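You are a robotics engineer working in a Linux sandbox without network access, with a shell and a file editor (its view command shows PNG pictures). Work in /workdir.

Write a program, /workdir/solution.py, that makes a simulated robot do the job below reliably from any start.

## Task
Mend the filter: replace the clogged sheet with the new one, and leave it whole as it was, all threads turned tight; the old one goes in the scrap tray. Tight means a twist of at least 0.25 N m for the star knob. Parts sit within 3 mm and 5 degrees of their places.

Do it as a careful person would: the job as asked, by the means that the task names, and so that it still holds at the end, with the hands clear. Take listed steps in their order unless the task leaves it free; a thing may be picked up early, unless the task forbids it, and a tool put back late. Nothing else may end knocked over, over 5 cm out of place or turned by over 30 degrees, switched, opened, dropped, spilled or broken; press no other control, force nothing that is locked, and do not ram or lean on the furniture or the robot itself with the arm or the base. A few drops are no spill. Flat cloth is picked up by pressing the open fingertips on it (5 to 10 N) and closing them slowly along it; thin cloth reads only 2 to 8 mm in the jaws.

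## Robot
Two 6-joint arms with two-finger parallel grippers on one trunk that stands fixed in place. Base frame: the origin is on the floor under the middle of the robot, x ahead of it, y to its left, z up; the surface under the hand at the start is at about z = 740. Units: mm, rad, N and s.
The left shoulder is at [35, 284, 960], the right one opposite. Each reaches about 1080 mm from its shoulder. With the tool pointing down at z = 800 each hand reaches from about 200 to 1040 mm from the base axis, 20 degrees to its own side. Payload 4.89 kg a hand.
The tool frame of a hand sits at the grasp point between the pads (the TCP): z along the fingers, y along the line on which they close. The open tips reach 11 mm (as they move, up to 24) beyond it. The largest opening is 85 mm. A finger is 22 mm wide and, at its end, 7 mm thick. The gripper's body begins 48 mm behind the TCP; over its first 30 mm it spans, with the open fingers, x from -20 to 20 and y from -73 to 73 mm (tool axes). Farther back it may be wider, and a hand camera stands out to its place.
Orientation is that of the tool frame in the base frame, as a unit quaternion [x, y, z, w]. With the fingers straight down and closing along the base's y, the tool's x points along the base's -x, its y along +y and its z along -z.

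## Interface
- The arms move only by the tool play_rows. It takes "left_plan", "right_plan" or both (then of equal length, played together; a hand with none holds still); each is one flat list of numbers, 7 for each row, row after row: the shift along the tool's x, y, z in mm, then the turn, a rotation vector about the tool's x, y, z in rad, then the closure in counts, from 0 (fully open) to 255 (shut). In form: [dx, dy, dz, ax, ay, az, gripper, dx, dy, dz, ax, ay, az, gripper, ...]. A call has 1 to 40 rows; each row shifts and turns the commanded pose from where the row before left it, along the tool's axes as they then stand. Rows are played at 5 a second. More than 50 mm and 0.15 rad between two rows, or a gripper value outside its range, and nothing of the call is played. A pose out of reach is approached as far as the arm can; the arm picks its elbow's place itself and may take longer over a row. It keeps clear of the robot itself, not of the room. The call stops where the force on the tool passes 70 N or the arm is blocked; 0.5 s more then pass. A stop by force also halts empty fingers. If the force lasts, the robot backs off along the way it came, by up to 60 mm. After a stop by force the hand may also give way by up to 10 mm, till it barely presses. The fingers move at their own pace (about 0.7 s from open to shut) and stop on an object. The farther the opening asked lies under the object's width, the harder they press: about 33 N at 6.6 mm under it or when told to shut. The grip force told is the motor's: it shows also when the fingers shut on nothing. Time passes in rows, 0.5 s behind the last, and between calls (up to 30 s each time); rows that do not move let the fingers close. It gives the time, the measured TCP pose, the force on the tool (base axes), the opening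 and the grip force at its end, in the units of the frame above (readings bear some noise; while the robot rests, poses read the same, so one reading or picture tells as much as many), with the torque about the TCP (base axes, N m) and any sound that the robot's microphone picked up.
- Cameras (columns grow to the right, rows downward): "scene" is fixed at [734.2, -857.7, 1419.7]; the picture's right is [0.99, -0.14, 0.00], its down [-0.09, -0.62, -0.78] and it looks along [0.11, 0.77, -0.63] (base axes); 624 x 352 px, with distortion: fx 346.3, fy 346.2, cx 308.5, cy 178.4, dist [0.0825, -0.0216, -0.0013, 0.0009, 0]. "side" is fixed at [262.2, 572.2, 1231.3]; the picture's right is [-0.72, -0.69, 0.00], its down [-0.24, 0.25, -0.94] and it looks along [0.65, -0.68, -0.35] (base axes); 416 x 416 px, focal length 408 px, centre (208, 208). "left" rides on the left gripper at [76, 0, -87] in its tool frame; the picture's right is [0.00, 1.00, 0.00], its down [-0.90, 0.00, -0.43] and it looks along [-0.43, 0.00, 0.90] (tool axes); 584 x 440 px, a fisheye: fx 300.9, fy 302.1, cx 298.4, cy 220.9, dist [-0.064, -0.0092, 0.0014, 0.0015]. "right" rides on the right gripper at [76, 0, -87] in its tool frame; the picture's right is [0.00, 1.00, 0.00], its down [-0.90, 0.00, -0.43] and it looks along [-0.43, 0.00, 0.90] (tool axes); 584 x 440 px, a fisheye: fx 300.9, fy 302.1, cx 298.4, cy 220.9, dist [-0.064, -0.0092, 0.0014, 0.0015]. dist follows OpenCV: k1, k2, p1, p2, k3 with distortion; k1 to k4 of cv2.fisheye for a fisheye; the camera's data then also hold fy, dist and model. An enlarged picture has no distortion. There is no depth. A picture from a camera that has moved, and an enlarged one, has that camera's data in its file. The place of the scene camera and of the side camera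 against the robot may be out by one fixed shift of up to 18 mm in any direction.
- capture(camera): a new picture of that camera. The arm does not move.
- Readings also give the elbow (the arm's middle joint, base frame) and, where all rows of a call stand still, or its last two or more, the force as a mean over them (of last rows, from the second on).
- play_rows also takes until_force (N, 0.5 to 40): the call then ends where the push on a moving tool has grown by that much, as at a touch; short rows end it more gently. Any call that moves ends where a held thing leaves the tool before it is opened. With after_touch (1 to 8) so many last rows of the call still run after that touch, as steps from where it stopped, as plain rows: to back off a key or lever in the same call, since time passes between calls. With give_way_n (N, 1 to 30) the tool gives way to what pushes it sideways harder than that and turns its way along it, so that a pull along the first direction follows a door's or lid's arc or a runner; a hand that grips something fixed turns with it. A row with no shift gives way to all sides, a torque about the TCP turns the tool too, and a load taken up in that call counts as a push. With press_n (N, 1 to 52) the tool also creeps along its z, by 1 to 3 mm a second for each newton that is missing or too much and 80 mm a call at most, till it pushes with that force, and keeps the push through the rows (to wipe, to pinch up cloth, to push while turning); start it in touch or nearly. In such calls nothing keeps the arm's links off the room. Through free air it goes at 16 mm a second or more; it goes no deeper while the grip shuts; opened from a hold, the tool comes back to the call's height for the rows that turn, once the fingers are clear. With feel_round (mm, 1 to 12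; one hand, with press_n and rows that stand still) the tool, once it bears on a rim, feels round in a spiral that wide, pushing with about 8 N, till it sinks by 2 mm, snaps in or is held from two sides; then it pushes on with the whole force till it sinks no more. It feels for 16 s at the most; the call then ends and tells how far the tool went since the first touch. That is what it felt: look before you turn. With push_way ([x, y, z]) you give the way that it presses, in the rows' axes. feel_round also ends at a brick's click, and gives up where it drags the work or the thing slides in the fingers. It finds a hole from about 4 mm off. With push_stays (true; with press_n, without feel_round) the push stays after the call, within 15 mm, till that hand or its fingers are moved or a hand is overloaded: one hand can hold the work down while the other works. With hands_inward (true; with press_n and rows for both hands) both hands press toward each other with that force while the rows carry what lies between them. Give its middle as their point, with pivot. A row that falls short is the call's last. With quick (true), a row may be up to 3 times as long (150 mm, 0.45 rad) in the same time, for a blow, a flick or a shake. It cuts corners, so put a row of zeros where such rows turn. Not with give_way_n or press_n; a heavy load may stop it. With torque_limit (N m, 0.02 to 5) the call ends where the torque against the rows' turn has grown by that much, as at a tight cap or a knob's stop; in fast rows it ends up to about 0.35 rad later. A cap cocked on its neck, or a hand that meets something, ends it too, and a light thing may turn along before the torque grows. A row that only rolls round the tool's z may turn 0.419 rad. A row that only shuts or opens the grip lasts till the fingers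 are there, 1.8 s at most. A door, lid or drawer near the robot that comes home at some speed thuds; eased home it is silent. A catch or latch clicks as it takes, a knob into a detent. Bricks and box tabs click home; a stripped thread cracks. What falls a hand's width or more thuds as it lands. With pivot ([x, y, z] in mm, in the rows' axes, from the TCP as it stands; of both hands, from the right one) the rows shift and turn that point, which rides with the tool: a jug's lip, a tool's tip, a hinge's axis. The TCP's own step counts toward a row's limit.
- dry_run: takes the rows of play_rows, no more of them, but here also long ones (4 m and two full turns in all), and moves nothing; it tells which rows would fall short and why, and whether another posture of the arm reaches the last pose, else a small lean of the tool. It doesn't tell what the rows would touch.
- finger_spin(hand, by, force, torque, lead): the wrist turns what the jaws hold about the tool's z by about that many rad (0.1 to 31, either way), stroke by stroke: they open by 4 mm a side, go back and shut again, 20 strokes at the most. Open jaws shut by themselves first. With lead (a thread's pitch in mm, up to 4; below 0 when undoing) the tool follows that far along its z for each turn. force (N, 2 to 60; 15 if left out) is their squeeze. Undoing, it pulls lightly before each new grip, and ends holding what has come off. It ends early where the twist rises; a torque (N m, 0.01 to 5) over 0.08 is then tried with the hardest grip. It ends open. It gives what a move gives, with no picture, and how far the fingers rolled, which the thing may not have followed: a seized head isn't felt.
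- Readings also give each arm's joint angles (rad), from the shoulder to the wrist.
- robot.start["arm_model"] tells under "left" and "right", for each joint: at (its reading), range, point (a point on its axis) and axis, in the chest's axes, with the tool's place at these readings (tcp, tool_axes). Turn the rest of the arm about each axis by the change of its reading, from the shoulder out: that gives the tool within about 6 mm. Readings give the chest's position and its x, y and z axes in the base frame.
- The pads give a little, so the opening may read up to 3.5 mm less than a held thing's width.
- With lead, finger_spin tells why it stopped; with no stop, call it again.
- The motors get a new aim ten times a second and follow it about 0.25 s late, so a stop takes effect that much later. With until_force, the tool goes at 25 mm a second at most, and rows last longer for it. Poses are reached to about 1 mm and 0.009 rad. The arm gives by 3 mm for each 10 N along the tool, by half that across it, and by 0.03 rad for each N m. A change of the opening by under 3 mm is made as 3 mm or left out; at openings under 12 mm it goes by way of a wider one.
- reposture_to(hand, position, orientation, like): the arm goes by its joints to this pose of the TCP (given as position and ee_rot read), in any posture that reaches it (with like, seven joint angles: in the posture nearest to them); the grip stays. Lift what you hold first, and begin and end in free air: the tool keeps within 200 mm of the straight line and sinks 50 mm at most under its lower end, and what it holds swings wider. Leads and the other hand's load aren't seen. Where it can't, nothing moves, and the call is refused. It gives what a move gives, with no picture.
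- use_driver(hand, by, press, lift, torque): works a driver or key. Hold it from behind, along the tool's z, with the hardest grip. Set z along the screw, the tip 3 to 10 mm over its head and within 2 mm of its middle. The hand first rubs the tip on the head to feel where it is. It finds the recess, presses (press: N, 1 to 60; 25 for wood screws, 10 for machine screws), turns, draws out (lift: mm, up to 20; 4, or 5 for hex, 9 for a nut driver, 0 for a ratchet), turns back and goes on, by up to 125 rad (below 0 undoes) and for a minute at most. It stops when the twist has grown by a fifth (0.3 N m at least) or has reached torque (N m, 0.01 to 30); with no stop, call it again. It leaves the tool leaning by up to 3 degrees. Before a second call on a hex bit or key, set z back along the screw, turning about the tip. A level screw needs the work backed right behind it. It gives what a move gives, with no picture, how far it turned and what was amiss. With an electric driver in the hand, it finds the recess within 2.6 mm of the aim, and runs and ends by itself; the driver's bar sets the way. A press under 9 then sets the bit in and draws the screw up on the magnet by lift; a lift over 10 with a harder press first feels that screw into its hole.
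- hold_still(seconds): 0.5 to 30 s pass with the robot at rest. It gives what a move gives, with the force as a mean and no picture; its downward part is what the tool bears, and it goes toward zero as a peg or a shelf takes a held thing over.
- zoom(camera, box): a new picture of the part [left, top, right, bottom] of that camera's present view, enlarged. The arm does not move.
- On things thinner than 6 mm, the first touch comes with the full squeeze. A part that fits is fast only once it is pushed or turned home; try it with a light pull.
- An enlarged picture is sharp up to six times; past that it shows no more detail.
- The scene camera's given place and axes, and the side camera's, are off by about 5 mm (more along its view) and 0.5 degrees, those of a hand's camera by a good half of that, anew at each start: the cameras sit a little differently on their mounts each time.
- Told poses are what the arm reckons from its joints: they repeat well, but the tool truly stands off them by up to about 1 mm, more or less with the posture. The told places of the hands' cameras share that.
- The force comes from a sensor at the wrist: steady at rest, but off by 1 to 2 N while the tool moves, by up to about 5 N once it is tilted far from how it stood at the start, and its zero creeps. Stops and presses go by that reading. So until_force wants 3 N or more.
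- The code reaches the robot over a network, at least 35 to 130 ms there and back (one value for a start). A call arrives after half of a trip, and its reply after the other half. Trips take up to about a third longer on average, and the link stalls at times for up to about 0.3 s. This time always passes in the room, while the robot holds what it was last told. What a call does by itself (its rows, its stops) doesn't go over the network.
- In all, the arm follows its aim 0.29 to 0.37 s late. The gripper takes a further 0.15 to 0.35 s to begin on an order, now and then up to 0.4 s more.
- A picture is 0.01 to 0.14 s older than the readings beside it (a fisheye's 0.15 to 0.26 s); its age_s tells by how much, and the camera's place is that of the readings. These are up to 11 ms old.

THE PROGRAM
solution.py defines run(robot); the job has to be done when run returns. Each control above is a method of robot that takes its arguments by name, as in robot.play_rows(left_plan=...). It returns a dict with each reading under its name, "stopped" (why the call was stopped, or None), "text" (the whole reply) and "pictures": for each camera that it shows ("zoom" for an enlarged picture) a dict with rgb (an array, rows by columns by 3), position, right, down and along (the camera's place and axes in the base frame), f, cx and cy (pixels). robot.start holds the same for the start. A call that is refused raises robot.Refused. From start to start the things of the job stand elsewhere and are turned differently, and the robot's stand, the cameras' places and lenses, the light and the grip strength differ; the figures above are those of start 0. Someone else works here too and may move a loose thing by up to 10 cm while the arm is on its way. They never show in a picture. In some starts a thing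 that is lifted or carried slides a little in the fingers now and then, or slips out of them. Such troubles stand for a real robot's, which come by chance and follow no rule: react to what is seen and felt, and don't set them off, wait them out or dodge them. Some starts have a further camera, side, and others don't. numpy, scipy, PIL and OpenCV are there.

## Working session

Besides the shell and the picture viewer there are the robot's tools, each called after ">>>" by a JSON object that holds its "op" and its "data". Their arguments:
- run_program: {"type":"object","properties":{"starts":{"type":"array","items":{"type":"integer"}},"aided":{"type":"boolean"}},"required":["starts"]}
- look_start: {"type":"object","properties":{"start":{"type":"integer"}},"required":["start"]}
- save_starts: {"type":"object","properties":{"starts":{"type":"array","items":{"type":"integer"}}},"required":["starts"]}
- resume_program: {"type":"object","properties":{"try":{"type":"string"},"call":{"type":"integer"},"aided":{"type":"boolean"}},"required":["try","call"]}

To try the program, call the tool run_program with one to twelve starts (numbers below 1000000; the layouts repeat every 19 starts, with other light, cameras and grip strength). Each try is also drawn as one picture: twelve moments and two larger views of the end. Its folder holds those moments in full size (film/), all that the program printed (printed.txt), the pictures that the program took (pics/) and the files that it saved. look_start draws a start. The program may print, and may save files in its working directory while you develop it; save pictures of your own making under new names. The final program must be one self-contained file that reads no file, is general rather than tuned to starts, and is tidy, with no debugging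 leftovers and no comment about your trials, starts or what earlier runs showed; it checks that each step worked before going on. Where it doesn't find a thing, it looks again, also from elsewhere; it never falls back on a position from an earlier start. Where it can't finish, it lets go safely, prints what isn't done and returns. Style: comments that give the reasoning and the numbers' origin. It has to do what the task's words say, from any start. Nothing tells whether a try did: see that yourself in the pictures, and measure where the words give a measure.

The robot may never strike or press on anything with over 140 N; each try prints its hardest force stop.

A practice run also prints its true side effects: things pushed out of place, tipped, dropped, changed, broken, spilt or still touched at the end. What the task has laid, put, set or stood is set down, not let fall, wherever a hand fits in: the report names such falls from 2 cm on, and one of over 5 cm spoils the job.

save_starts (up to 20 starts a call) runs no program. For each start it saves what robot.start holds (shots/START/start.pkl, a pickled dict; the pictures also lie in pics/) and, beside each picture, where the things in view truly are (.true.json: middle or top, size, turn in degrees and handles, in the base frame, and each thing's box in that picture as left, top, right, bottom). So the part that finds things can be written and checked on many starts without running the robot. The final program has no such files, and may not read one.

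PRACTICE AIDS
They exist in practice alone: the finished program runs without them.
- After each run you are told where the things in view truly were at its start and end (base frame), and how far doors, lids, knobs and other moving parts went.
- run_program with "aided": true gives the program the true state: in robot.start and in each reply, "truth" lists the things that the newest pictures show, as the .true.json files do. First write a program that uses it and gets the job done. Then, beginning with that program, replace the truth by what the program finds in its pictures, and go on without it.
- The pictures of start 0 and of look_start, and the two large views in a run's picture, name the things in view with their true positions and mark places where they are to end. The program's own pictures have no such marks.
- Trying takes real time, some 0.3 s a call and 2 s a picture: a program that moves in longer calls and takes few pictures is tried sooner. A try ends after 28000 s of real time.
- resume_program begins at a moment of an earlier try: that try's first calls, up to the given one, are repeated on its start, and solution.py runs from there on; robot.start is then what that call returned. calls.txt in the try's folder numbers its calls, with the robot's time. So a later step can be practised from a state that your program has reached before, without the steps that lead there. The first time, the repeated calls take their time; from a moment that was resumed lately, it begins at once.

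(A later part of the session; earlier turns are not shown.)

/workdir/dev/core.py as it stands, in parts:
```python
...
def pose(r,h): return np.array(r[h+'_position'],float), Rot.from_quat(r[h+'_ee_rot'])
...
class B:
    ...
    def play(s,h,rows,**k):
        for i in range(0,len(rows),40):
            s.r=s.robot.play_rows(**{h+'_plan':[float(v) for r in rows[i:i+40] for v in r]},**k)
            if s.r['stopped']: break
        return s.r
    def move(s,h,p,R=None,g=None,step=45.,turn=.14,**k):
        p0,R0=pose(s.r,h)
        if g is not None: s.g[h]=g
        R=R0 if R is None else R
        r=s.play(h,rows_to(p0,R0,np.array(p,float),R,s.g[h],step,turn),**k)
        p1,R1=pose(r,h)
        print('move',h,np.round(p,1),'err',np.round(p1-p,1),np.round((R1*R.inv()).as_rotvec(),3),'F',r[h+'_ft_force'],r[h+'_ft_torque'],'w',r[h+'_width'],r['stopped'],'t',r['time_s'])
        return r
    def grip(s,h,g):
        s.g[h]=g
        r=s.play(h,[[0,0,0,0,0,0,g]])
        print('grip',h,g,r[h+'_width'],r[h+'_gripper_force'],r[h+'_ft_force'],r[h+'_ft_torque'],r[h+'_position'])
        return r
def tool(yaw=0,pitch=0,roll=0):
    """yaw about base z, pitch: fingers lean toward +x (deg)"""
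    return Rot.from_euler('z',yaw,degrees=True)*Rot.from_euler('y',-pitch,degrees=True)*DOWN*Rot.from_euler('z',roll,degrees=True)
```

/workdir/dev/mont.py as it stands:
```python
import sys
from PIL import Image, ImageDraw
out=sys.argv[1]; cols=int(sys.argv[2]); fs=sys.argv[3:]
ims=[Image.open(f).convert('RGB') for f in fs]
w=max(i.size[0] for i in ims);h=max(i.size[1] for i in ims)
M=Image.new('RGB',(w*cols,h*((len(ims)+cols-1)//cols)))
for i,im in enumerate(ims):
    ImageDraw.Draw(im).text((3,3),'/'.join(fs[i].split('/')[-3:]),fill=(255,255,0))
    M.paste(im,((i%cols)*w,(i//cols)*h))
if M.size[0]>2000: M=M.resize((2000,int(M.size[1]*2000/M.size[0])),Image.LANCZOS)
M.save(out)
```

```bash
cd /workdir; grep -v '^left\|^chest' runs/003_start0/printed.txt | head -90 | cut -c1-220; tail -14 runs/003_start0/calls.txt;  python3 dev/mont.py /tmp/m.png 3 $(ls runs/003_start0/pics/*.png | grep -v 000_ | tail -6)
```

```text
move right [ 700 -220  820] err [ 0.1  0.2 -0.2] [-0.002  0.002  0.   ] F [0.0, -0.1, -0.3] [0.0, -0.01, 0.02] w 85.3 None t 2.2
grip right 0 85.3 0.1 [-0.2, 0.1, -0.2] [-0.03, -0.03, 0.03] [700.1, -220.0, 819.9]
move right [ 700 -220  772] err [ 0.1 -0.1  0.9] [0. 0. 0.] F [-0.2, -0.2, 0.2] [0.01, -0.03, 0.01] w 85.3 None t 4.3
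move right [ 700 -220  745] err [0.5 0.2 5.8] [0. 0. 0.] F [0.0, 0.2, 1.0] [-0.06, -0.01, 0.01] w 85.3 stopped in row 14 (right hand): the force on the tool changed by as much as was asked; the commanded pose now lies on
['time_s: 7.6'] stopped in row 14 (right hand): the force on the tool changed by as much as was asked; the commanded pose now lies on the row's line, as far along as the tool got
touch 0 85.3 [700.5, -219.8, 750.8] [0.1, 0.1, 0.4]
move right [ 700 -220  780] err [-0.4 -0.2 -0.4] [0. 0. 0.] F [-0.3, -0.1, -0.3] [0.01, -0.04, -0.01] w 85.3 None t 9.6
grip right 60 65.3 0.0 [-0.3, -0.2, -0.2] [0.02, -0.04, -0.01] [699.7, -220.1, 779.8]
move right [ 700 -220  772] err [-0.1  0.   0.1] [0. 0. 0.] F [-0.1, -0.2, 0.4] [0.02, -0.01, 0.02] w 65.3 None t 12.1
move right [ 700 -220  745] err [-0.5  0.1 12.4] [0. 0. 0.] F [0.2, -0.1, 1.0] [-0.01, 0.03, 0.0] w 65.3 stopped in row 10 (right hand): the force on the tool changed by as much as was asked; the commanded pose now lies 
['time_s: 14.7'] stopped in row 10 (right hand): the force on the tool changed by as much as was asked; the commanded pose now lies on the row's line, as far along as the tool got
touch 60 65.3 [699.5, -219.9, 757.5] [0.3, -0.2, 0.5]
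move right [ 700 -220  780] err [ 0.4 -0.1  0.1] [0. 0. 0.] F [-0.1, 0.0, 0.0] [-0.01, -0.02, -0.01] w 65.3 None t 16.7
grip right 100 52.4 0.1 [0.0, 0.0, -0.1] [-0.02, -0.01, -0.01] [700.4, -220.1, 780.2]
move right [ 700 -220  772] err [-0.3  0.2 -0.1] [0. 0. 0.] F [-0.3, 0.1, 0.1] [-0.01, -0.05, 0.01] w 52.4 None t 19.0
move right [ 700 -220  745] err [-0.4  0.2 15.5] [0. 0. 0.] F [0.2, -0.2, 0.9] [0.02, 0.03, 0.02] w 52.4 stopped in row 8 (right hand): the force on the tool changed by as much as was asked; the commanded pose now lies o
['time_s: 21.3'] stopped in row 8 (right hand): the force on the tool changed by as much as was asked; the commanded pose now lies on the row's line, as far along as the tool got
touch 100 52.4 [699.6, -219.8, 760.5] [0.0, -0.1, 0.2]
move right [ 700 -220  780] err [0.  0.1 0. ] [0. 0. 0.] F [0.0, 0.0, -0.2] [-0.02, 0.0, -0.02] w 52.4 None t 23.3
grip right 130 41.1 0.0 [0.1, -0.1, -0.3] [0.01, 0.02, -0.02] [700.0, -219.8, 779.9]
move right [ 700 -220  772] err [ 0.3  0.  -0.2] [0. 0. 0.] F [-0.1, 0.0, -0.1] [-0.01, -0.02, 0.02] w 41.1 None t 25.6
move right [ 700 -220  745] err [ 0.2  0.2 17.4] [0. 0. 0.] F [0.0, 0.0, 0.6] [-0.02, -0.02, 0.01] w 41.1 stopped in row 8 (right hand): the force on the tool changed by as much as was asked; the commanded pose now lies 
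['time_s: 27.6'] stopped in row 8 (right hand): the force on the tool changed by as much as was asked; the commanded pose now lies on the row's line, as far along as the tool got
touch 130 41.1 [700.2, -219.8, 762.4] [-0.1, 0.0, -0.2]
move right [ 700 -220  780] err [ 0.  -0.7 -0.3] [0. 0. 0.] F [-0.3, 0.2, -0.4] [-0.03, -0.04, -0.01] w 41.1 None t 29.7
grip right 165 30.3 0.0 [-0.3, 0.2, -0.4] [-0.04, -0.05, -0.02] [700.0, -220.6, 779.7]
move right [ 700 -220  772] err [ 0.  -0.3  0.4] [0. 0. 0.] F [-0.5, 0.3, 0.3] [-0.05, -0.08, 0.01] w 30.3 None t 32.0
move right [ 700 -220  745] err [ 0.  -0.3 18.6] [0. 0. 0.] F [0.2, -0.1, 1.3] [0.0, 0.01, 0.02] w 30.3 stopped in row 7 (right hand): the force on the tool changed by as much as was asked; the commanded pose now lies on
['time_s: 33.9'] stopped in row 7 (right hand): the force on the tool changed by as much as was asked; the commanded pose now lies on the row's line, as far along as the tool got
touch 165 30.3 [700.0, -220.3, 763.6] [0.1, 0.0, 0.6]
move right [ 700 -220  780] err [ 0.   0.7 -0.3] [0. 0. 0.] F [0.2, -0.1, -0.9] [0.01, 0.02, -0.02] w 30.3 None t 35.9
grip right 200 18.4 0.1 [0.2, 0.0, -0.7] [-0.01, 0.02, -0.01] [700.1, -219.3, 779.7]
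move right [ 700 -220  772] err [ 0.  -0.4  0.2] [0. 0. 0.] F [0.1, 0.0, 0.2] [-0.02, 0.01, 0.02] w 18.4 None t 38.2
move right [ 700 -220  745] err [ 0.  -0.2 19.2] [0. 0. 0.] F [0.3, 0.2, 0.7] [-0.04, 0.0, 0.02] w 18.4 stopped in row 7 (right hand): the force on the tool changed by as much as was asked; the commanded pose now lies on
['time_s: 40.1'] stopped in row 7 (right hand): the force on the tool changed by as much as was asked; the commanded pose now lies on the row's line, as far along as the tool got
touch 200 18.4 [700.0, -220.2, 764.2] [-0.2, 0.1, 0.3]
move right [ 700 -220  780] err [-0.1 -0.3 -0.6] [0. 0. 0.] F [-0.2, 0.0, -0.6] [-0.01, -0.03, -0.01] w 18.4 None t 42.1
grip right 255 0.0 23.9 [-0.3, 0.0, -0.6] [-0.02, -0.04, -0.02] [699.9, -220.2, 779.5]
move right [ 700 -220  772] err [ 0.2 -0.1  0.4] [0. 0. 0.] F [0.2, 0.0, -0.1] [-0.02, 0.03, 0.01] w 0.0 None t 44.4
move right [ 700 -220  745] err [-0.1  0.  18.8] [0. 0. 0.] F [0.1, 0.2, 1.0] [-0.03, 0.01, 0.02] w 0.0 stopped in row 7 (right hand): the force on the tool changed by as much as was asked; the commanded pose now lies on
['time_s: 46.3'] stopped in row 7 (right hand): the force on the tool changed by as much as was asked; the commanded pose now lies on the row's line, as far along as the tool got
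touch 255 0.0 [699.9, -219.9, 763.8] [-0.1, 0.1, 0.2]
move right [ 700 -220  780] err [-0.2  0.1  0. ] [0. 0. 0.] F [0.3, 0.2, 0.0] [-0.04, 0.04, -0.01] w 0.0 None t 48.4
grip right 70 61.2 0.1 [0.2, 0.0, -0.2] [-0.01, 0.03, -0.01] [699.9, -219.9, 780.1]
move right [ 700 -220  920] err [-0.1  0.3  0.2] [ 0.    -0.002  0.   ] F [0.2, 0.3, 0.0] [-0.05, 0.03, -0.02] w 61.5 None t 51.7
move right [ 860 -118  920] err [-0.6 -0.2 -1.6] [0.    0.002 0.   ] F [-0.2, 0.0, -0.5] [-0.01, -0.03, -0.01] w 61.2 None t 53.5
move right [ 860 -118  855] err [ 0.7 -1.1  1.1] [0. 0. 0.] F [0.0, -0.1, 0.2] [0.0, 0.0, 0.01] w 61.2 None t 56.8
time_s: 130.0
right_position: [860.4, -118.5, 859.7]
right_ee_rot: [0.936, -0.351, -0.001, -0.003]
right_ft_force: [-0.3, 0.3, -0.6]
right_mean force: [-0.15, 0.23, -0.69]
right_ft_torque: [-0.06, -0.04, 0.0]
right_width: 60.9
right_gripper_force: 0.0
right_joint angles: [0.201, 1.016, 0.0, 0.768, 1.782, 1.564, -2.224]
right_elbow: [412.1, -341.0, 1184.0]
fingers rolled: -14.992
strokes: 6
    {'name': 'star knob', 'centre': [860.0, 18.0, 833.0], 'size': [41.0, 41.0, 33.0], 'yaw': -90.0, 'tilt': 0, 'foot_top_z': [817.0, 850.0]}
    {'name': 'star knob', 'centre': [860.0, -118.0, 837.0], 'size': [41.0, 41.0, 33.0], 'yaw': 48.0, 'tilt': 0, 'foot_top_z': [820.0, 853.0]}
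time_s: 198.8
right_position: [860.2, -117.8, 863.6]
right_ee_rot: [0.983, -0.181, -0.004, 0.006]
right_ft_force: [-0.1, -0.2, 0.0]
right_mean force: [-0.04, -0.08, -0.12]
right_ft_torque: [0.01, -0.01, 0.0]
right_width: 60.9
right_gripper_force: 0.0
right_joint angles: [0.206, 1.025, 0.0, 0.737, 1.747, 1.58, -2.569]
right_elbow: [414.0, -338.9, 1181.0]
fingers rolled: -12.915
strokes: 5
    {'name': 'star knob', 'centre': [860.0, 18.0, 833.0], 'size': [41.0, 41.0, 33.0], 'yaw': -90.0, 'tilt': 0, 'foot_top_z': [817.0, 850.0]}
    {'name': 'star knob', 'centre': [860.0, -118.0, 840.0], 'size': [41.0, 41.0, 33.0], 'yaw': 69.0, 'tilt': 0, 'foot_top_z': [824.0, 857.0]}
time_s: 269.0
right_position: [860.5, -118.0, 866.8]
right_ee_rot: [0.984, -0.181, -0.001, 0.002]
right_ft_force: [-0.4, 0.5, 0.0]
right_mean force: [-0.44, 0.19, 0.12]
right_ft_torque: [-0.08, -0.05, 0.0]
right_width: 60.9
right_gripper_force: 0.1
right_joint angles: [0.204, 1.014, 0.0, 0.749, 1.761, 1.576, -2.573]
right_elbow: [411.9, -340.0, 1184.0]
fingers rolled: -12.566
strokes: 5
    {'name': 'star knob', 'centre': [860.0, 18.0, 833.0], 'size': [41.0, 41.0, 33.0], 'yaw': -90.0, 'tilt': 0, 'foot_top_z': [817.0, 850.0]}
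    {'name': 'star knob', 'centre': [860.0, -118.0, 842.0], 'size': [41.0, 41.0, 33.0], 'yaw': 69.0, 'tilt': 0, 'foot_top_z': [826.0, 859.0]}
37 50.1 s play_rows
38 51.7 s play_rows
39 53.5 s play_rows
40 56.8 s play_rows
41 56.8 s capture
42 130.0 s finger_spin
43 130.1 s capture
44 130.1 s zoom
45 198.8 s finger_spin
46 198.8 s capture
47 198.9 s zoom
48 269.0 s finger_spin
49 269.0 s capture
50 269.1 s zoom
```

View /tmp/m.png

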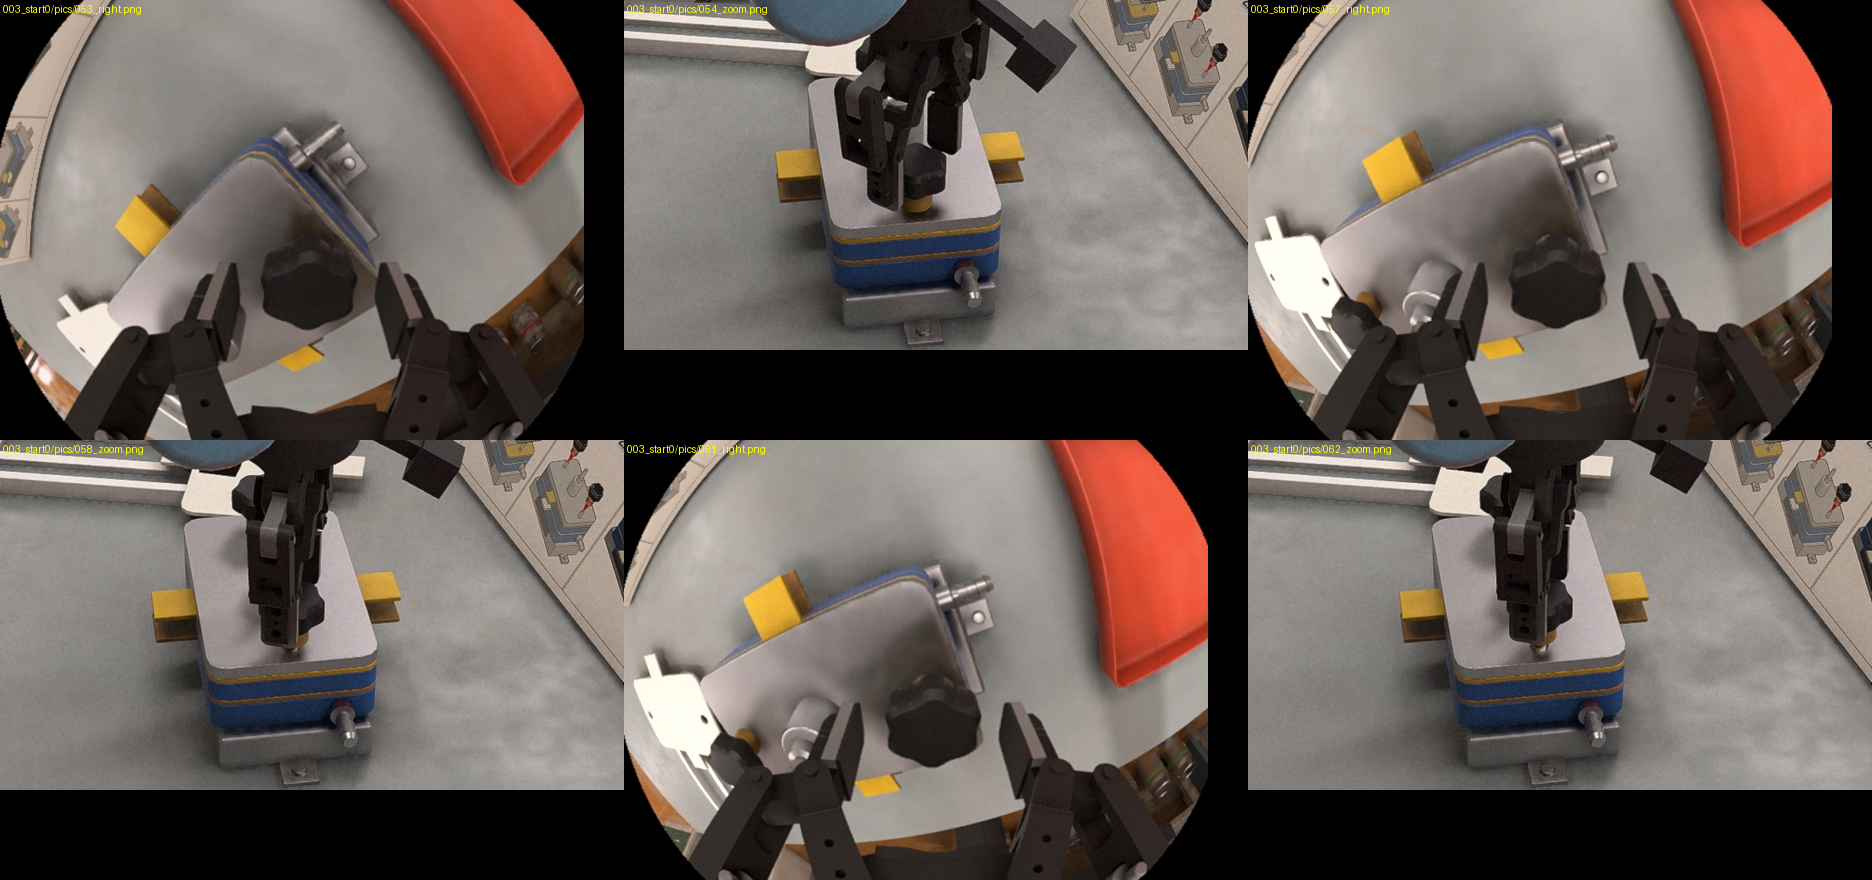

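```bash
cd /workdir; cat >> dev/core.py <<'E'
import time
def T(r,name=None):
    for t in r.get('truth',[]):
        if (name is None or name in t['name']) and 'centre' in t: print('   ',t['name'],t['centre'],t['yaw'],t['tilt'],t['foot_top_z'])
def S(r,h):
    print('\n'.join(l for l in r['text'].split('\n') if not l.startswith(('left' if h=='right' else 'right','chest'))))
E
cat > dev/e3.py <<'E'
def run(robot):
    b=B(robot); h='right'; t0=time.time()
    for i in range(4):
        r=robot.finger_spin(hand=h,by=-15,force=30,lead=-1.5); b.r=r
        S(r,h); print('real',time.time()-t0)
        r=robot.capture(camera=h); T(r,'knob')
        if r[h+'_width']<45: break
    b.g[h]=255
    p,R=pose(r,h)
    b.move(h,p+[0,0,30],R,step=5)
    robot.zoom(camera='scene',box=[270,130,370,210])
    r=robot.capture(camera=h); T(r,'knob')
    b.move(h,p+[0,0,60],R)
    b.move(h,[700,-150,900],tool())
    robot.zoom(camera='scene',box=[290,150,340,190])
    r=b.move(h,[700,-150,760],tool(),step=5,until_force=4)
    r=robot.capture(camera=h); T(r,'knob')
    b.grip(h,70)
    b.move(h,[700,-150,900],tool())
    r=robot.capture(camera=h); T(r,'knob')
    b.move(h,[770,-100,870],tool(0,45))
    robot.zoom(camera=h,box=[150,80,450,300])
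    print('real',time.time()-t0)
E
cat dev/core.py dev/e3.py > solution.py
```

```text
(no output)
```

>>> {"op": "resume_program", "data": {"try": "003_start0", "call": 50, "aided": true}}

```text
start 0: the program crashed; ended at 293 s after 2 calls; force stops 0; side effects: none; picture: runs/004_start0/film.png
truly, at the start (base frame, mm): new sheet middle [886.0, 199.0, 758.0], turned -106.0 degrees; hop screen middle [860.0, -50.0, 806.0], turned -90.0 degrees; filter frame middle [860.0, -50.0, 797.0], turned -90.0 degrees; pressure plate middle [860.0, -50.0, 840.0], turned -90.0 degrees; star knob middle [860.0, 18.0, 833.0], turned -90.0 degrees; star knob middle [860.0, -118.0, 833.0], turned -90.0 degrees; clogged sheet middle [860.0, -50.0, 788.0], turned -90.0 degrees; scrap tray top [880.0, -370.0, 744.0], turned -90.0 degrees; scrap tray middle [880.0, -370.0, 755.0], turned -90.0 degrees
truly, at the end (base frame, mm): new sheet middle [886.0, 199.0, 758.0], turned -106.0 degrees; hop screen middle [860.0, -50.0, 806.0], turned -90.0 degrees; filter frame middle [860.0, -50.0, 797.0], turned -90.0 degrees; pressure plate middle [860.0, -50.0, 840.0], turned -90.0 degrees; star knob middle [860.0, 18.0, 833.0], turned -90.0 degrees; star knob middle [860.0, -118.0, 842.0], turned 65.0 degrees; clogged sheet middle [860.0, -50.0, 788.0], turned -90.0 degrees; scrap tray top [880.0, -370.0, 744.0], turned -90.0 degrees; scrap tray middle [880.0, -370.0, 755.0], turned -90.0 degrees; leaflet middle [1172.0, 16.0, 873.0], turned -80.0 degrees; sheet rest middle [789.0, 227.0, 748.0], turned -106.0 degrees
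time_s: 292.7
right_position: [860.6, -118.1, 867.5]
right_ee_rot: [0.008, 1.0, -0.002, 0.002]
right_ft_force: [0.3, 0.0, -0.1]
right_mean force: [0.63, -0.15, -0.13]
right_ft_torque: [-0.02, 0.06, 0.0]
right_width: 60.5
right_gripper_force: 0.0
right_joint angles: [0.204, 1.011, 0.0, 0.754, 1.768, 1.576, 0.22]
right_elbow: [411.0, -340.0, 1186.2]
fingers rolled: -0.297
strokes: 2
stopped: it turns too hard, or the strokes slip, at about 1.24 N m
real 21.851492166519165
    star knob [860.0, 18.0, 833.0] -90.0 0 [817.0, 850.0]
    star knob [860.0, -118.0, 842.0] 65.0 0 [826.0, 859.0]
Traceback (most recent call last):
  File "solution.py", line 49, in run
    if r[h+'_width']<45: break
       ~^^^^^^^^^^^^
KeyError: 'right_width'
```

```bash
cd /workdir; d=$(ls -d runs/* | tail -1); cat $d/printed.txt | cut -c1-220;  python3 dev/mont.py /tmp/m.png 3 $(ls $d/pics/*.png | grep -v 000_ | tail -6)
```

```text
time_s: 292.7
right_position: [860.6, -118.1, 867.5]
right_ee_rot: [0.008, 1.0, -0.002, 0.002]
right_ft_force: [0.3, 0.0, -0.1]
right_mean force: [0.63, -0.15, -0.13]
right_ft_torque: [-0.02, 0.06, 0.0]
right_width: 60.5
right_gripper_force: 0.0
right_joint angles: [0.204, 1.011, 0.0, 0.754, 1.768, 1.576, 0.22]
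right_elbow: [411.0, -340.0, 1186.2]
fingers rolled: -0.297
strokes: 2
stopped: it turns too hard, or the strokes slip, at about 1.24 N m
real 21.851492166519165
    star knob [860.0, 18.0, 833.0] -90.0 0 [817.0, 850.0]
    star knob [860.0, -118.0, 842.0] 65.0 0 [826.0, 859.0]
Traceback (most recent call last):
  File "solution.py", line 49, in run
    if r[h+'_width']<45: break
       ~^^^^^^^^^^^^
KeyError: 'right_width'
```

View /tmp/m.png

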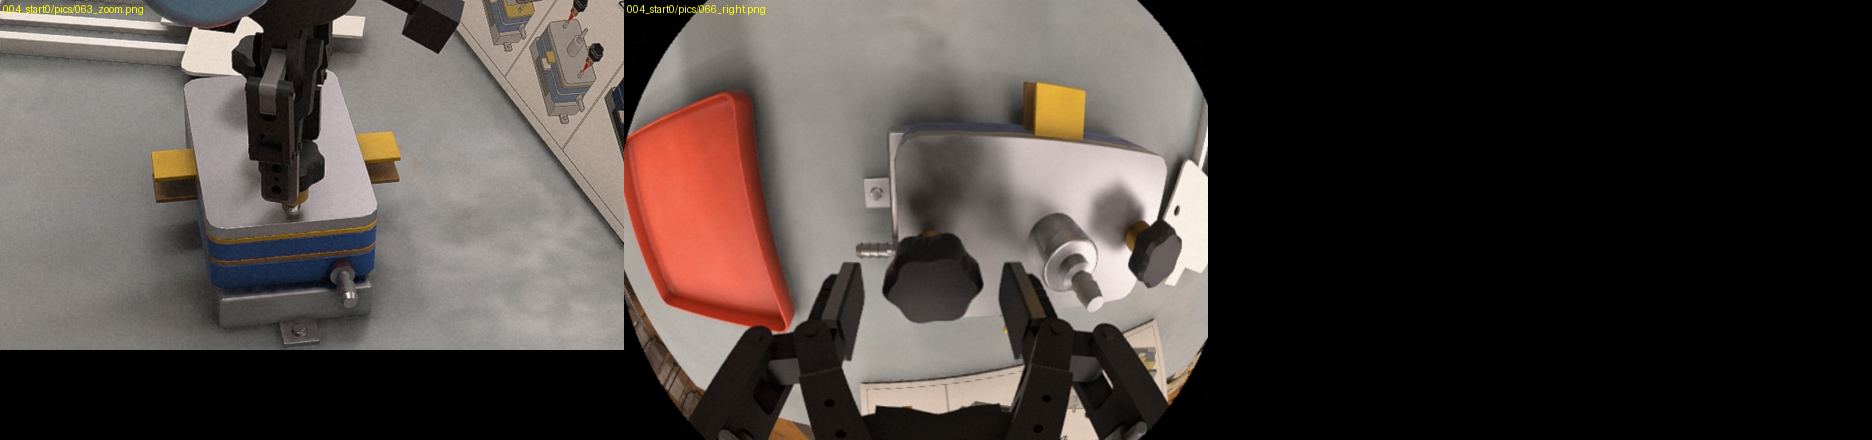

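```bash
cd /workdir; cat > dev/e3.py <<'E'
def run(robot):
    b=B(robot); h='right'; t0=time.time()
    b.r=robot.hold_still(seconds=0.5)
    b.g[h]=70
    b.move(h,[860,-118,863],tool(-69-60),turn=.4*0+.14)
    r=robot.capture(camera=h); T(r,'knob')
    b.grip(h,255)
    p,R=pose(b.r,h)
    r=b.move(h,p+[0,0,6],R,step=1,until_force=10)
    r=robot.capture(camera=h); T(r,'knob')
    robot.zoom(camera='scene',box=[290,150,340,190])
    for i in range(6):
        r=b.play(h,[[0,0,-0.05,0,0,-.2,255]]*2,torque_limit=0.6)
        print(r['stopped'],r[h+'_position'],r[h+'_ft_force'],r[h+'_ft_torque'],r[h+'_width'],r[h+'_joint angles'][6])
        T(r,'knob')
    p,R=pose(b.r,h)
    r=b.move(h,p+[0,0,20],R,step=2,until_force=15)
    r=robot.capture(camera=h); T(r,'knob')
    robot.zoom(camera='scene',box=[290,150,340,190])
    print('real',time.time()-t0)
E
cat dev/core.py dev/e3.py > solution.py
cat > dev/last.sh <<'E'
#!/bin/bash
cd /workdir; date; d=$(ls -d runs/* | tail -1); echo $d; cut -c1-${W:-200} $d/printed.txt | tail -${L:-100};  python3 dev/mont.py /tmp/m.png ${2:-3} $(ls $d/pics/*.png | grep -v 000_ | tail -${1:-6})
E
chmod +x dev/last.sh
```

```text
(no output)
```

>>> {"op": "resume_program", "data": {"try": "003_start0", "call": 50, "aided": true}}

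```text
start 0: the program ran to its end; ended at 285 s after 16 calls; force stops 0; side effects: filter knob is still touched; picture: runs/005_start0/film.png
truly, at the start (base frame, mm): new sheet middle [886.0, 199.0, 758.0], turned -106.0 degrees; hop screen middle [860.0, -50.0, 806.0], turned -90.0 degrees; filter frame middle [860.0, -50.0, 797.0], turned -90.0 degrees; pressure plate middle [860.0, -50.0, 840.0], turned -90.0 degrees; star knob middle [860.0, 18.0, 833.0], turned -90.0 degrees; star knob middle [860.0, -118.0, 833.0], turned -90.0 degrees; clogged sheet middle [860.0, -50.0, 788.0], turned -90.0 degrees; scrap tray top [880.0, -370.0, 744.0], turned -90.0 degrees; scrap tray middle [880.0, -370.0, 755.0], turned -90.0 degrees
truly, at the end (base frame, mm): new sheet middle [886.0, 199.0, 758.0], turned -106.0 degrees; hop screen middle [860.0, -50.0, 806.0], turned -90.0 degrees; filter frame middle [860.0, -50.0, 797.0], turned -90.0 degrees; pressure plate middle [860.0, -50.0, 840.0], turned -90.0 degrees; star knob middle [860.0, 18.0, 833.0], turned -90.0 degrees; star knob middle [859.0, -113.0, 868.0], turned 69.0 degrees; clogged sheet middle [860.0, -50.0, 788.0], turned -90.0 degrees; scrap tray top [880.0, -370.0, 744.0], turned -90.0 degrees; scrap tray middle [880.0, -370.0, 755.0], turned -90.0 degrees; leaflet middle [1172.0, 16.0, 873.0], turned -80.0 degrees; sheet rest middle [789.0, 227.0, 748.0], turned -106.0 degrees
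move right [ 860 -118  863] err [0.5 1.2 2.9] [-0.007 -0.004 -0.762] F [-0.1, -0.2, 0.2] [0.01, -0.02, 0.0] w 60.9 None t 271.7
    star knob [860.0, 18.0, 833.0] -90.0 0 [817.0, 850.0]
    star knob [860.0, -118.0, 842.0] 69.0 0 [826.0, 859.0]
grip right 255 40.8 32.2 [1.8, -3.2, 1.9] [0.02, 0.0, 0.02] [860.6, -118.1, 866.2]
move right [ 860.6 -118.1  872.2] err [-0.3  1.4 -0.9] [0. 0. 0.] F [-0.2, -0.7, -1.1] [0.09, -0.03, -0.01] w 40.8 None t 276.0
    star knob [860.0, 18.0, 833.0] -90.0 0 [817.0, 850.0]
    star knob [860.0, -117.0, 847.0] 69.0 0 [831.0, 864.0]
None [860.4, -116.7, 871.3] [-0.1, -0.4, -1.1] [0.05, -0.01, -0.01] 40.8 -3.06
    star knob [860.0, 18.0, 833.0] -90.0 0 [817.0, 850.0]
    star knob [860.0, -117.0, 847.0] 69.0 0 [831.0, 864.0]
None [859.7, -115.5, 870.9] [0.0, -0.3, -1.0] [0.03, -0.01, -0.01] 40.8 -3.058
    star knob [860.0, 18.0, 833.0] -90.0 0 [817.0, 850.0]
    star knob [859.0, -116.0, 847.0] 69.0 0 [831.0, 864.0]
None [859.7, -115.5, 871.0] [-0.1, -0.6, -1.0] [0.07, -0.01, -0.01] 40.8 -3.058
    star knob [860.0, 18.0, 833.0] -90.0 0 [817.0, 850.0]
    star knob [859.0, -116.0, 847.0] 69.0 0 [831.0, 864.0]
None [859.9, -114.3, 871.4] [-0.3, 0.0, -0.9] [-0.01, -0.05, -0.01] 40.8 -3.061
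    star knob [860.0, 18.0, 833.0] -90.0 0 [817.0, 850.0]
    star knob [859.0, -115.0, 848.0] 69.0 0 [831.0, 864.0]
None [858.9, -113.4, 871.4] [0.0, -0.1, -0.5] [0.02, -0.01, -0.01] 40.8 -3.06
    star knob [860.0, 18.0, 833.0] -90.0 0 [817.0, 850.0]
    star knob [858.0, -114.0, 848.0] 69.0 0 [831.0, 864.0]
None [858.9, -113.5, 871.4] [-0.1, -0.3, -0.6] [0.03, -0.03, -0.01] 40.8 -3.06
    star knob [860.0, 18.0, 833.0] -90.0 0 [817.0, 850.0]
    star knob [858.0, -114.0, 848.0] 69.0 0 [831.0, 864.0]
move right [ 858.9 -113.5  891.4] err [0.6 0.9 0.3] [0. 0. 0.] F [-0.2, 0.1, -1.3] [-0.02, -0.03, -0.03] w 40.8 None t 284.6
    star knob [860.0, 18.0, 833.0] -90.0 0 [817.0, 850.0]
    star knob [859.0, -113.0, 868.0] 69.0 0 [851.0, 885.0]
real 18.122222423553467
```

```bash
/workdir/dev/last.sh
```

```text
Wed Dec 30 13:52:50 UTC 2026
runs/005_start0
move right [ 860 -118  863] err [0.5 1.2 2.9] [-0.007 -0.004 -0.762] F [-0.1, -0.2, 0.2] [0.01, -0.02, 0.0] w 60.9 None t 271.7
    star knob [860.0, 18.0, 833.0] -90.0 0 [817.0, 850.0]
    star knob [860.0, -118.0, 842.0] 69.0 0 [826.0, 859.0]
grip right 255 40.8 32.2 [1.8, -3.2, 1.9] [0.02, 0.0, 0.02] [860.6, -118.1, 866.2]
move right [ 860.6 -118.1  872.2] err [-0.3  1.4 -0.9] [0. 0. 0.] F [-0.2, -0.7, -1.1] [0.09, -0.03, -0.01] w 40.8 None t 276.0
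    star knob [860.0, 18.0, 833.0] -90.0 0 [817.0, 850.0]
    star knob [860.0, -117.0, 847.0] 69.0 0 [831.0, 864.0]
None [860.4, -116.7, 871.3] [-0.1, -0.4, -1.1] [0.05, -0.01, -0.01] 40.8 -3.06
    star knob [860.0, 18.0, 833.0] -90.0 0 [817.0, 850.0]
    star knob [860.0, -117.0, 847.0] 69.0 0 [831.0, 864.0]
None [859.7, -115.5, 870.9] [0.0, -0.3, -1.0] [0.03, -0.01, -0.01] 40.8 -3.058
    star knob [860.0, 18.0, 833.0] -90.0 0 [817.0, 850.0]
    star knob [859.0, -116.0, 847.0] 69.0 0 [831.0, 864.0]
None [859.7, -115.5, 871.0] [-0.1, -0.6, -1.0] [0.07, -0.01, -0.01] 40.8 -3.058
    star knob [860.0, 18.0, 833.0] -90.0 0 [817.0, 850.0]
    star knob [859.0, -116.0, 847.0] 69.0 0 [831.0, 864.0]
None [859.9, -114.3, 871.4] [-0.3, 0.0, -0.9] [-0.01, -0.05, -0.01] 40.8 -3.061
    star knob [860.0, 18.0, 833.0] -90.0 0 [817.0, 850.0]
    star knob [859.0, -115.0, 848.0] 69.0 0 [831.0, 864.0]
None [858.9, -113.4, 871.4] [0.0, -0.1, -0.5] [0.02, -0.01, -0.01] 40.8 -3.06
    star knob [860.0, 18.0, 833.0] -90.0 0 [817.0, 850.0]
    star knob [858.0, -114.0, 848.0] 69.0 0 [831.0, 864.0]
None [858.9, -113.5, 871.4] [-0.1, -0.3, -0.6] [0.03, -0.03, -0.01] 40.8 -3.06
    star knob [860.0, 18.0, 833.0] -90.0 0 [817.0, 850.0]
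    star knob [858.0, -114.0, 848.0] 69.0 0 [831.0, 864.0]
move right [ 858.9 -113.5  891.4] err [0.6 0.9 0.3] [0. 0. 0.] F [-0.2, 0.1, -1.3] [-0.02, -0.03, -0.03] w 40.8 None t 284.6
    star knob [860.0, 18.0, 833.0] -90.0 0 [817.0, 850.0]
    star knob [859.0, -113.0, 868.0] 69.0 0 [851.0, 885.0]
real 18.122222423553467
```

View /tmp/m.png

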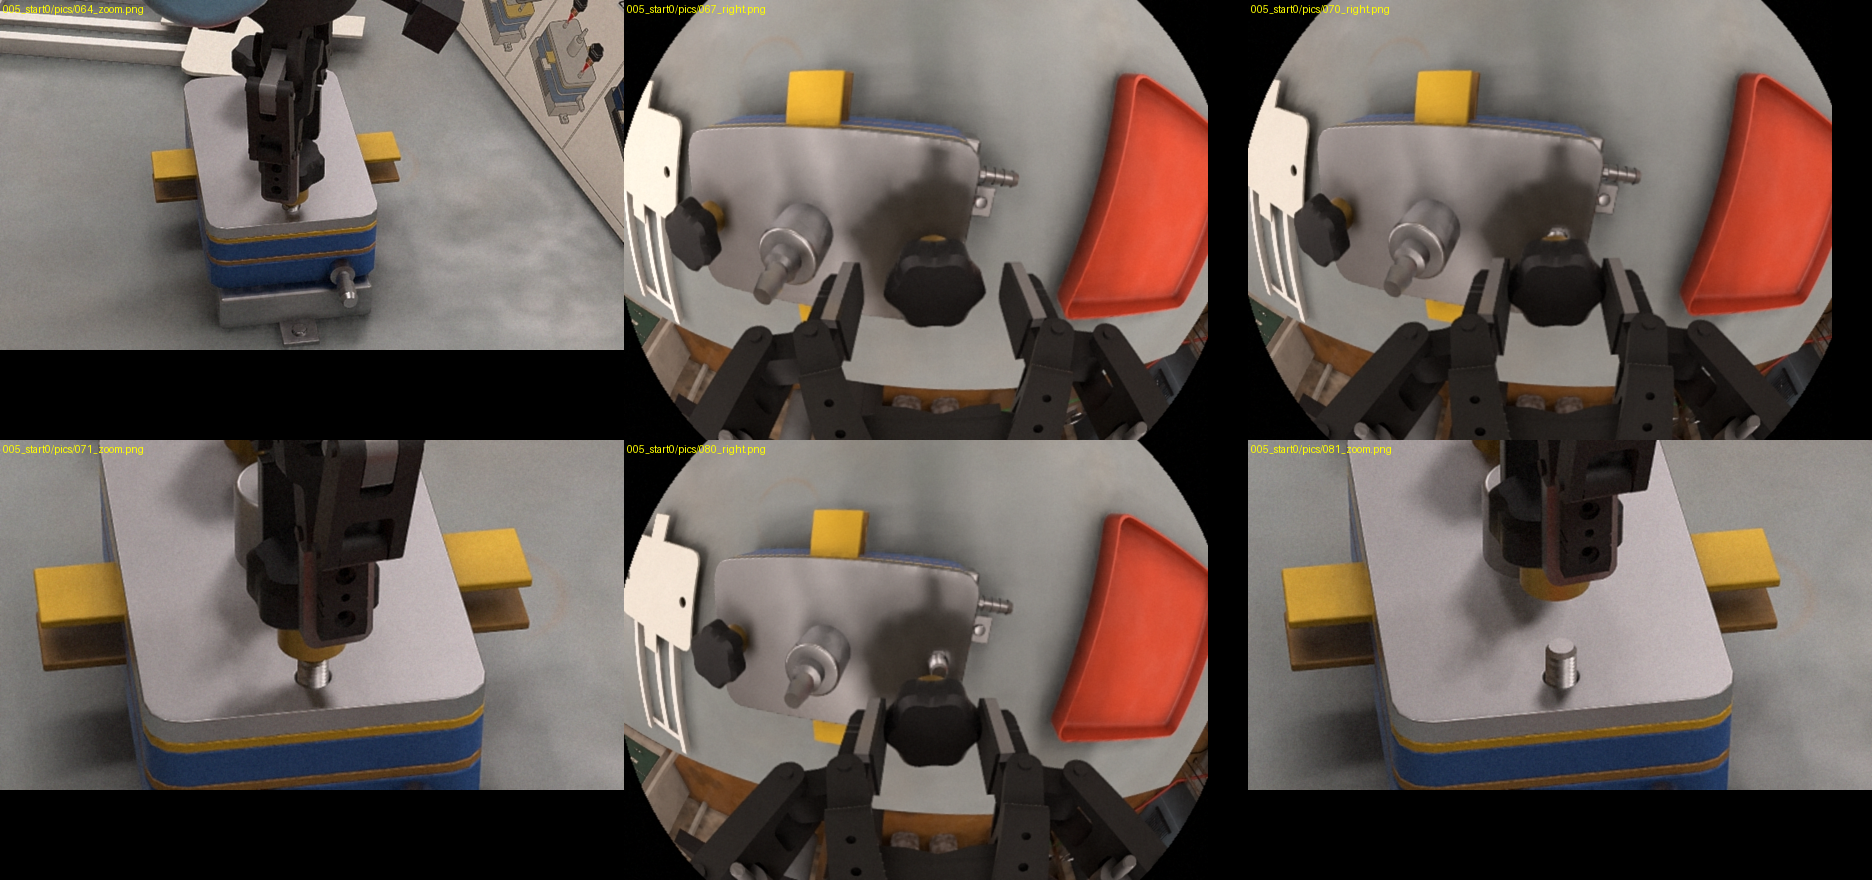

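```bash
cd /workdir; cat > dev/core.py <<'E'
import numpy as np, cv2, pickle, time
from scipy.spatial.transform import Rotation as Rot
np.set_printoptions(suppress=True,linewidth=200)
DOWN = Rot.from_quat([0,1,0,0])
def tool(yaw=0,pitch=0,roll=0):
    return Rot.from_euler('z',yaw,degrees=True)*Rot.from_euler('y',-pitch,degrees=True)*DOWN*Rot.from_euler('z',roll,degrees=True)
def T(r,name=None):
    for t in r.get('truth',[]):
        if (name is None or name in t['name']) and 'centre' in t: print('   ',t['name'],t['centre'],t['yaw'],t['tilt'],t['foot_top_z'])
def G(w): return float(np.interp(w,[0,18.4,30.3,41.1,52.4,61.2,65.3,85.3],[255,200,165,130,100,70,60,0]))
class Arm:
    def __init__(s,robot,h,g=0):
        s.robot=robot; s.h=h; s.g=g
        s.take(robot.start if h+'_position' in robot.start else robot.hold_still(seconds=.5)); s.sync()
    def take(s,r):
        h=s.h; s.r=r
        s.pos=np.array(r[h+'_position']); s.rot=Rot.from_quat(r[h+'_ee_rot']); s.F=np.array(r.get(h+'_mean force',r[h+'_ft_force'])); s.M=np.array(r[h+'_ft_torque']); s.w=r[h+'_width']; s.j=r[h+'_joint angles']
    def sync(s): s.p=s.pos.copy(); s.R=s.rot
    def show(s,tag):
        print(tag,s.h[0],'t',s.r['time_s'],'pos',s.pos,'err',np.round(s.pos-s.p,1),np.round((s.rot*s.R.inv()).as_rotvec(),3),'F',s.F,'M',s.M,'w',s.w,s.r[s.h+'_gripper_force'],'j7',s.j[6],s.r['stopped'] or '', [l for l in s.r['text'].split('\n')[1:] if not l.startswith(('left','right','chest','stopped'))] or '')
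    def play(s,rows,tag='play',**k):
        for i in range(0,len(rows),40):
            part=rows[i:i+40]
            s.take(s.robot.play_rows(**{s.h+'_plan':[float(v) for r in part for v in r]},**k))
            for r in part:
                s.p=s.p+s.R.apply(r[:3]); s.R=s.R*Rot.from_rotvec(r[3:6]); s.g=r[6]
            s.show(tag)
            if s.r['stopped'] or 'press_n' in k:
                s.sync(); break
        return s.r
    def rows(s,p1,R1=None,g=None,step=45.,turn=.14):
        R1=s.R if R1 is None else R1; g=s.g if g is None else g
        d=np.array(p1,float)-s.p
        rv=(s.R.inv()*R1).as_rotvec()
        n=int(max(1,np.ceil(np.linalg.norm(d)/step),np.ceil(np.linalg.norm(rv)/turn)))
        return [[*(s.R*Rot.from_rotvec(rv*i/n)).inv().apply(d/n),*(rv/n),g] for i in range(n)]
    def move(s,p,R=None,g=None,step=45.,turn=.14,**k):
        return s.play(s.rows(p,R,g,step,turn),'move',**k)
    def shift(s,d,**k): return s.move(s.p+d,**k)
    def grip(s,g): return s.play([[0,0,0,0,0,0,g]],'grip')
    def rollrows(s,a,dz=0,g=None,rate=.41):
        n=int(np.ceil(abs(a)/rate)); return [[0,0,dz/n,0,0,a/n,s.g if g is None else g]]*n
    def roll(s,a,dz=0,g=None,rate=.41,**k): return s.play(s.rollrows(a,dz,g,rate),'roll',**k)
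    def still(s,t=.5): s.take(s.robot.hold_still(seconds=t)); s.show('still')
    def cap(s): return s.robot.capture(camera=s.h)
    def zoom(s,box): return s.robot.zoom(camera=s.h,box=box)
E
cat > dev/e4.py <<'E'
def unscrew(a,robot,x,y):
    a.move([x,y,905],tool(),g=G(56))
    a.roll(2.6-a.j[6])
    a.move([x,y,853],step=15)
    for i in range(9):
        a.play([[0,0,0,0,0,0,255]],'grip')
        try:
            a.roll(-5.236,dz=-1.25)
        except robot.Refused as e:
            print('refused',e); 
            a.roll(-5.236,dz=-1.25,rate=.15)
        a.shift([0,0,2.]); T(a.r,'knob')
        if a.F[2]>-3: break
        a.play([[0,0,2,0,0,0,255],[0,0,0,0,0,0,G(56)]]+a.rollrows(5.236,g=G(56)),'back')
    a.shift([0,0,12],step=3,until_force=6); a.still()
    a.shift([0,0,20])
def run(robot):
    a=Arm(robot,'right'); t0=time.time()
    a.move([860,-118,930],tool()); T(a.cap())
    unscrew(a,robot,860,-118)
    T(a.cap(),'knob')
    a.move([700,-200,905])
    a.move([700,-200,795])
    a.move([700,-200,760],step=3,until_force=4); a.still()
    T(a.cap(),'knob')
    a.grip(G(56))
    a.move([700,-200,905]);T(a.cap(),'knob')
    print('real',time.time()-t0)
E
cat dev/core.py dev/e4.py > solution.py
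```

```text
(no output)
```

>>> {"op": "run_program", "data": {"starts": [0], "aided": true}}

```text
start 0: the program ran to its end; ended at 48 s after 28 calls; force stops 1, the hardest at 132 N; side effects: none; picture: runs/006_start0/film.png
truly, at the start (base frame, mm): new sheet middle [886.0, 199.0, 758.0], turned -106.0 degrees; hop screen middle [860.0, -50.0, 806.0], turned -90.0 degrees; filter frame middle [860.0, -50.0, 797.0], turned -90.0 degrees; pressure plate middle [860.0, -50.0, 840.0], turned -90.0 degrees; star knob middle [860.0, 18.0, 833.0], turned -90.0 degrees; star knob middle [860.0, -118.0, 833.0], turned -90.0 degrees; clogged sheet middle [860.0, -50.0, 788.0], turned -90.0 degrees; scrap tray top [880.0, -370.0, 744.0], turned -90.0 degrees; scrap tray middle [880.0, -370.0, 755.0], turned -90.0 degrees
truly, at the end (base frame, mm): new sheet middle [886.0, 199.0, 758.0], turned -106.0 degrees; hop screen middle [860.0, -50.0, 806.0], turned -90.0 degrees; filter frame middle [860.0, -50.0, 797.0], turned -90.0 degrees; pressure plate middle [860.0, -50.0, 840.0], turned -90.0 degrees; star knob middle [860.0, 18.0, 833.0], turned -90.0 degrees; star knob middle [860.0, -118.0, 838.0], turned -162.0 degrees; clogged sheet middle [860.0, -50.0, 788.0], turned -90.0 degrees; scrap tray top [880.0, -370.0, 744.0], turned -90.0 degrees; scrap tray middle [880.0, -370.0, 755.0], turned -90.0 degrees
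 star knob [860.0, -118.0, 837.0] 90.0 0 [821.0, 854.0]
move r t 36.4 pos [ 860.3 -118.2  857.7] err [  0.3  -0.2 -13. ] [ 0.002 -0.     0.001] F [-1.6 -0.4 -2.1] M [ 0.01 -0.02  0.01] w 40.1 32.8 j7 -2.639 stopped in row 3 (right hand): the force on the tool changed by as much as was asked; the commanded pose now lies on the row's line, as far along as the tool got 
still r t 37.5 pos [ 860.3 -118.2  857.7] err [0. 0. 0.] [-0.002  0.     0.   ] F [-1.01 -0.18 -0.99] M [ 0.   -0.06  0.04] w 40.1 32.7 j7 -2.639  
move r t 38.4 pos [ 860.3 -118.3  857.8] err [  0.   -0.1 -19.9] [-0.002  0.002  0.   ] F [ 10.3   2.5 -35.8] M [ 0.08 -0.45  0.05] w 40.1 32.3 j7 -2.639  
    star knob [860.0, 18.0, 833.0] -90.0 0 [817.0, 850.0]
    star knob [860.0, -118.0, 837.0] 90.0 0 [821.0, 854.0]
move r t 39.5 pos [ 840.3 -123.8  877.1] err [140.3  76.2 -27.9] [ 0.014 -0.016  0.01 ] F [2.5 2.4 2.7] M [-0.21  0.21  0.  ] w 18.7 3.2 j7 -2.653 stopped in row 3 (right hand): the force on the tool passed its limit at 132 N (the readings are from after the stop); the commanded pose is now the measured one ['stops so far: 1, the hardest at 132 N']
move r t 41.0 pos [ 709.8 -193.3  781.7] err [  9.8   6.7 -13.3] [ 0.002 -0.002 -0.002] F [-0.2  0.  -0.2] M [-0.01 -0.01  0.01] w 0.0 20.2 j7 -2.712  ['stops so far: 1, the hardest at 132 N']
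move r t 43.2 pos [ 710.5 -192.9  764.2] err [10.5  7.1  4.2] [ 0.002 -0.    -0.002] F [ 0.1 -0.2  1.1] M [0.03 0.01 0.01] w 0.0 20.5 j7 -2.712 stopped in row 8 (right hand): the force on the tool changed by as much as was asked; the commanded pose now lies on the row's line, as far along as the tool got ['stops so far: 1, the hardest at 132 N']
still r t 44.3 pos [ 710.5 -192.9  764.2] err [0. 0. 0.] [0. 0. 0.] F [ 0.06 -0.21  0.39] M [ 0.02 -0.01  0.01] w 0.0 20.8 j7 -2.712  ['stops so far: 1, the hardest at 132 N']
    star knob [860.0, 18.0, 833.0] -90.0 0 [817.0, 850.0]
    star knob [860.0, -118.0, 838.0] -162.0 0 [821.0, 854.0]
grip r t 46.1 pos [ 710.3 -193.5  764.1] err [-0.2 -0.6 -0.1] [-0.002  0.    -0.   ] F [ 0.04 -0.17  0.26] M [0.02 0.03 0.01] w 55.8 0.1 j7 -2.714  ['stops so far: 1, the hardest at 132 N']
move r t 47.7 pos [ 699.8 -200.5  905. ] err [-0.2 -0.5 -0. ] [-0.    -0.002 -0.   ] F [-0.1  0.3 -0.3] M [-0.07 -0.02 -0.02] w 56.1 0.0 j7 -2.723  ['stops so far: 1, the hardest at 132 N']
    star knob [860.0, 18.0, 833.0] -90.0 0 [817.0, 850.0]
    star knob [860.0, -118.0, 838.0] -162.0 0 [821.0, 854.0]
real 53.87777280807495
```

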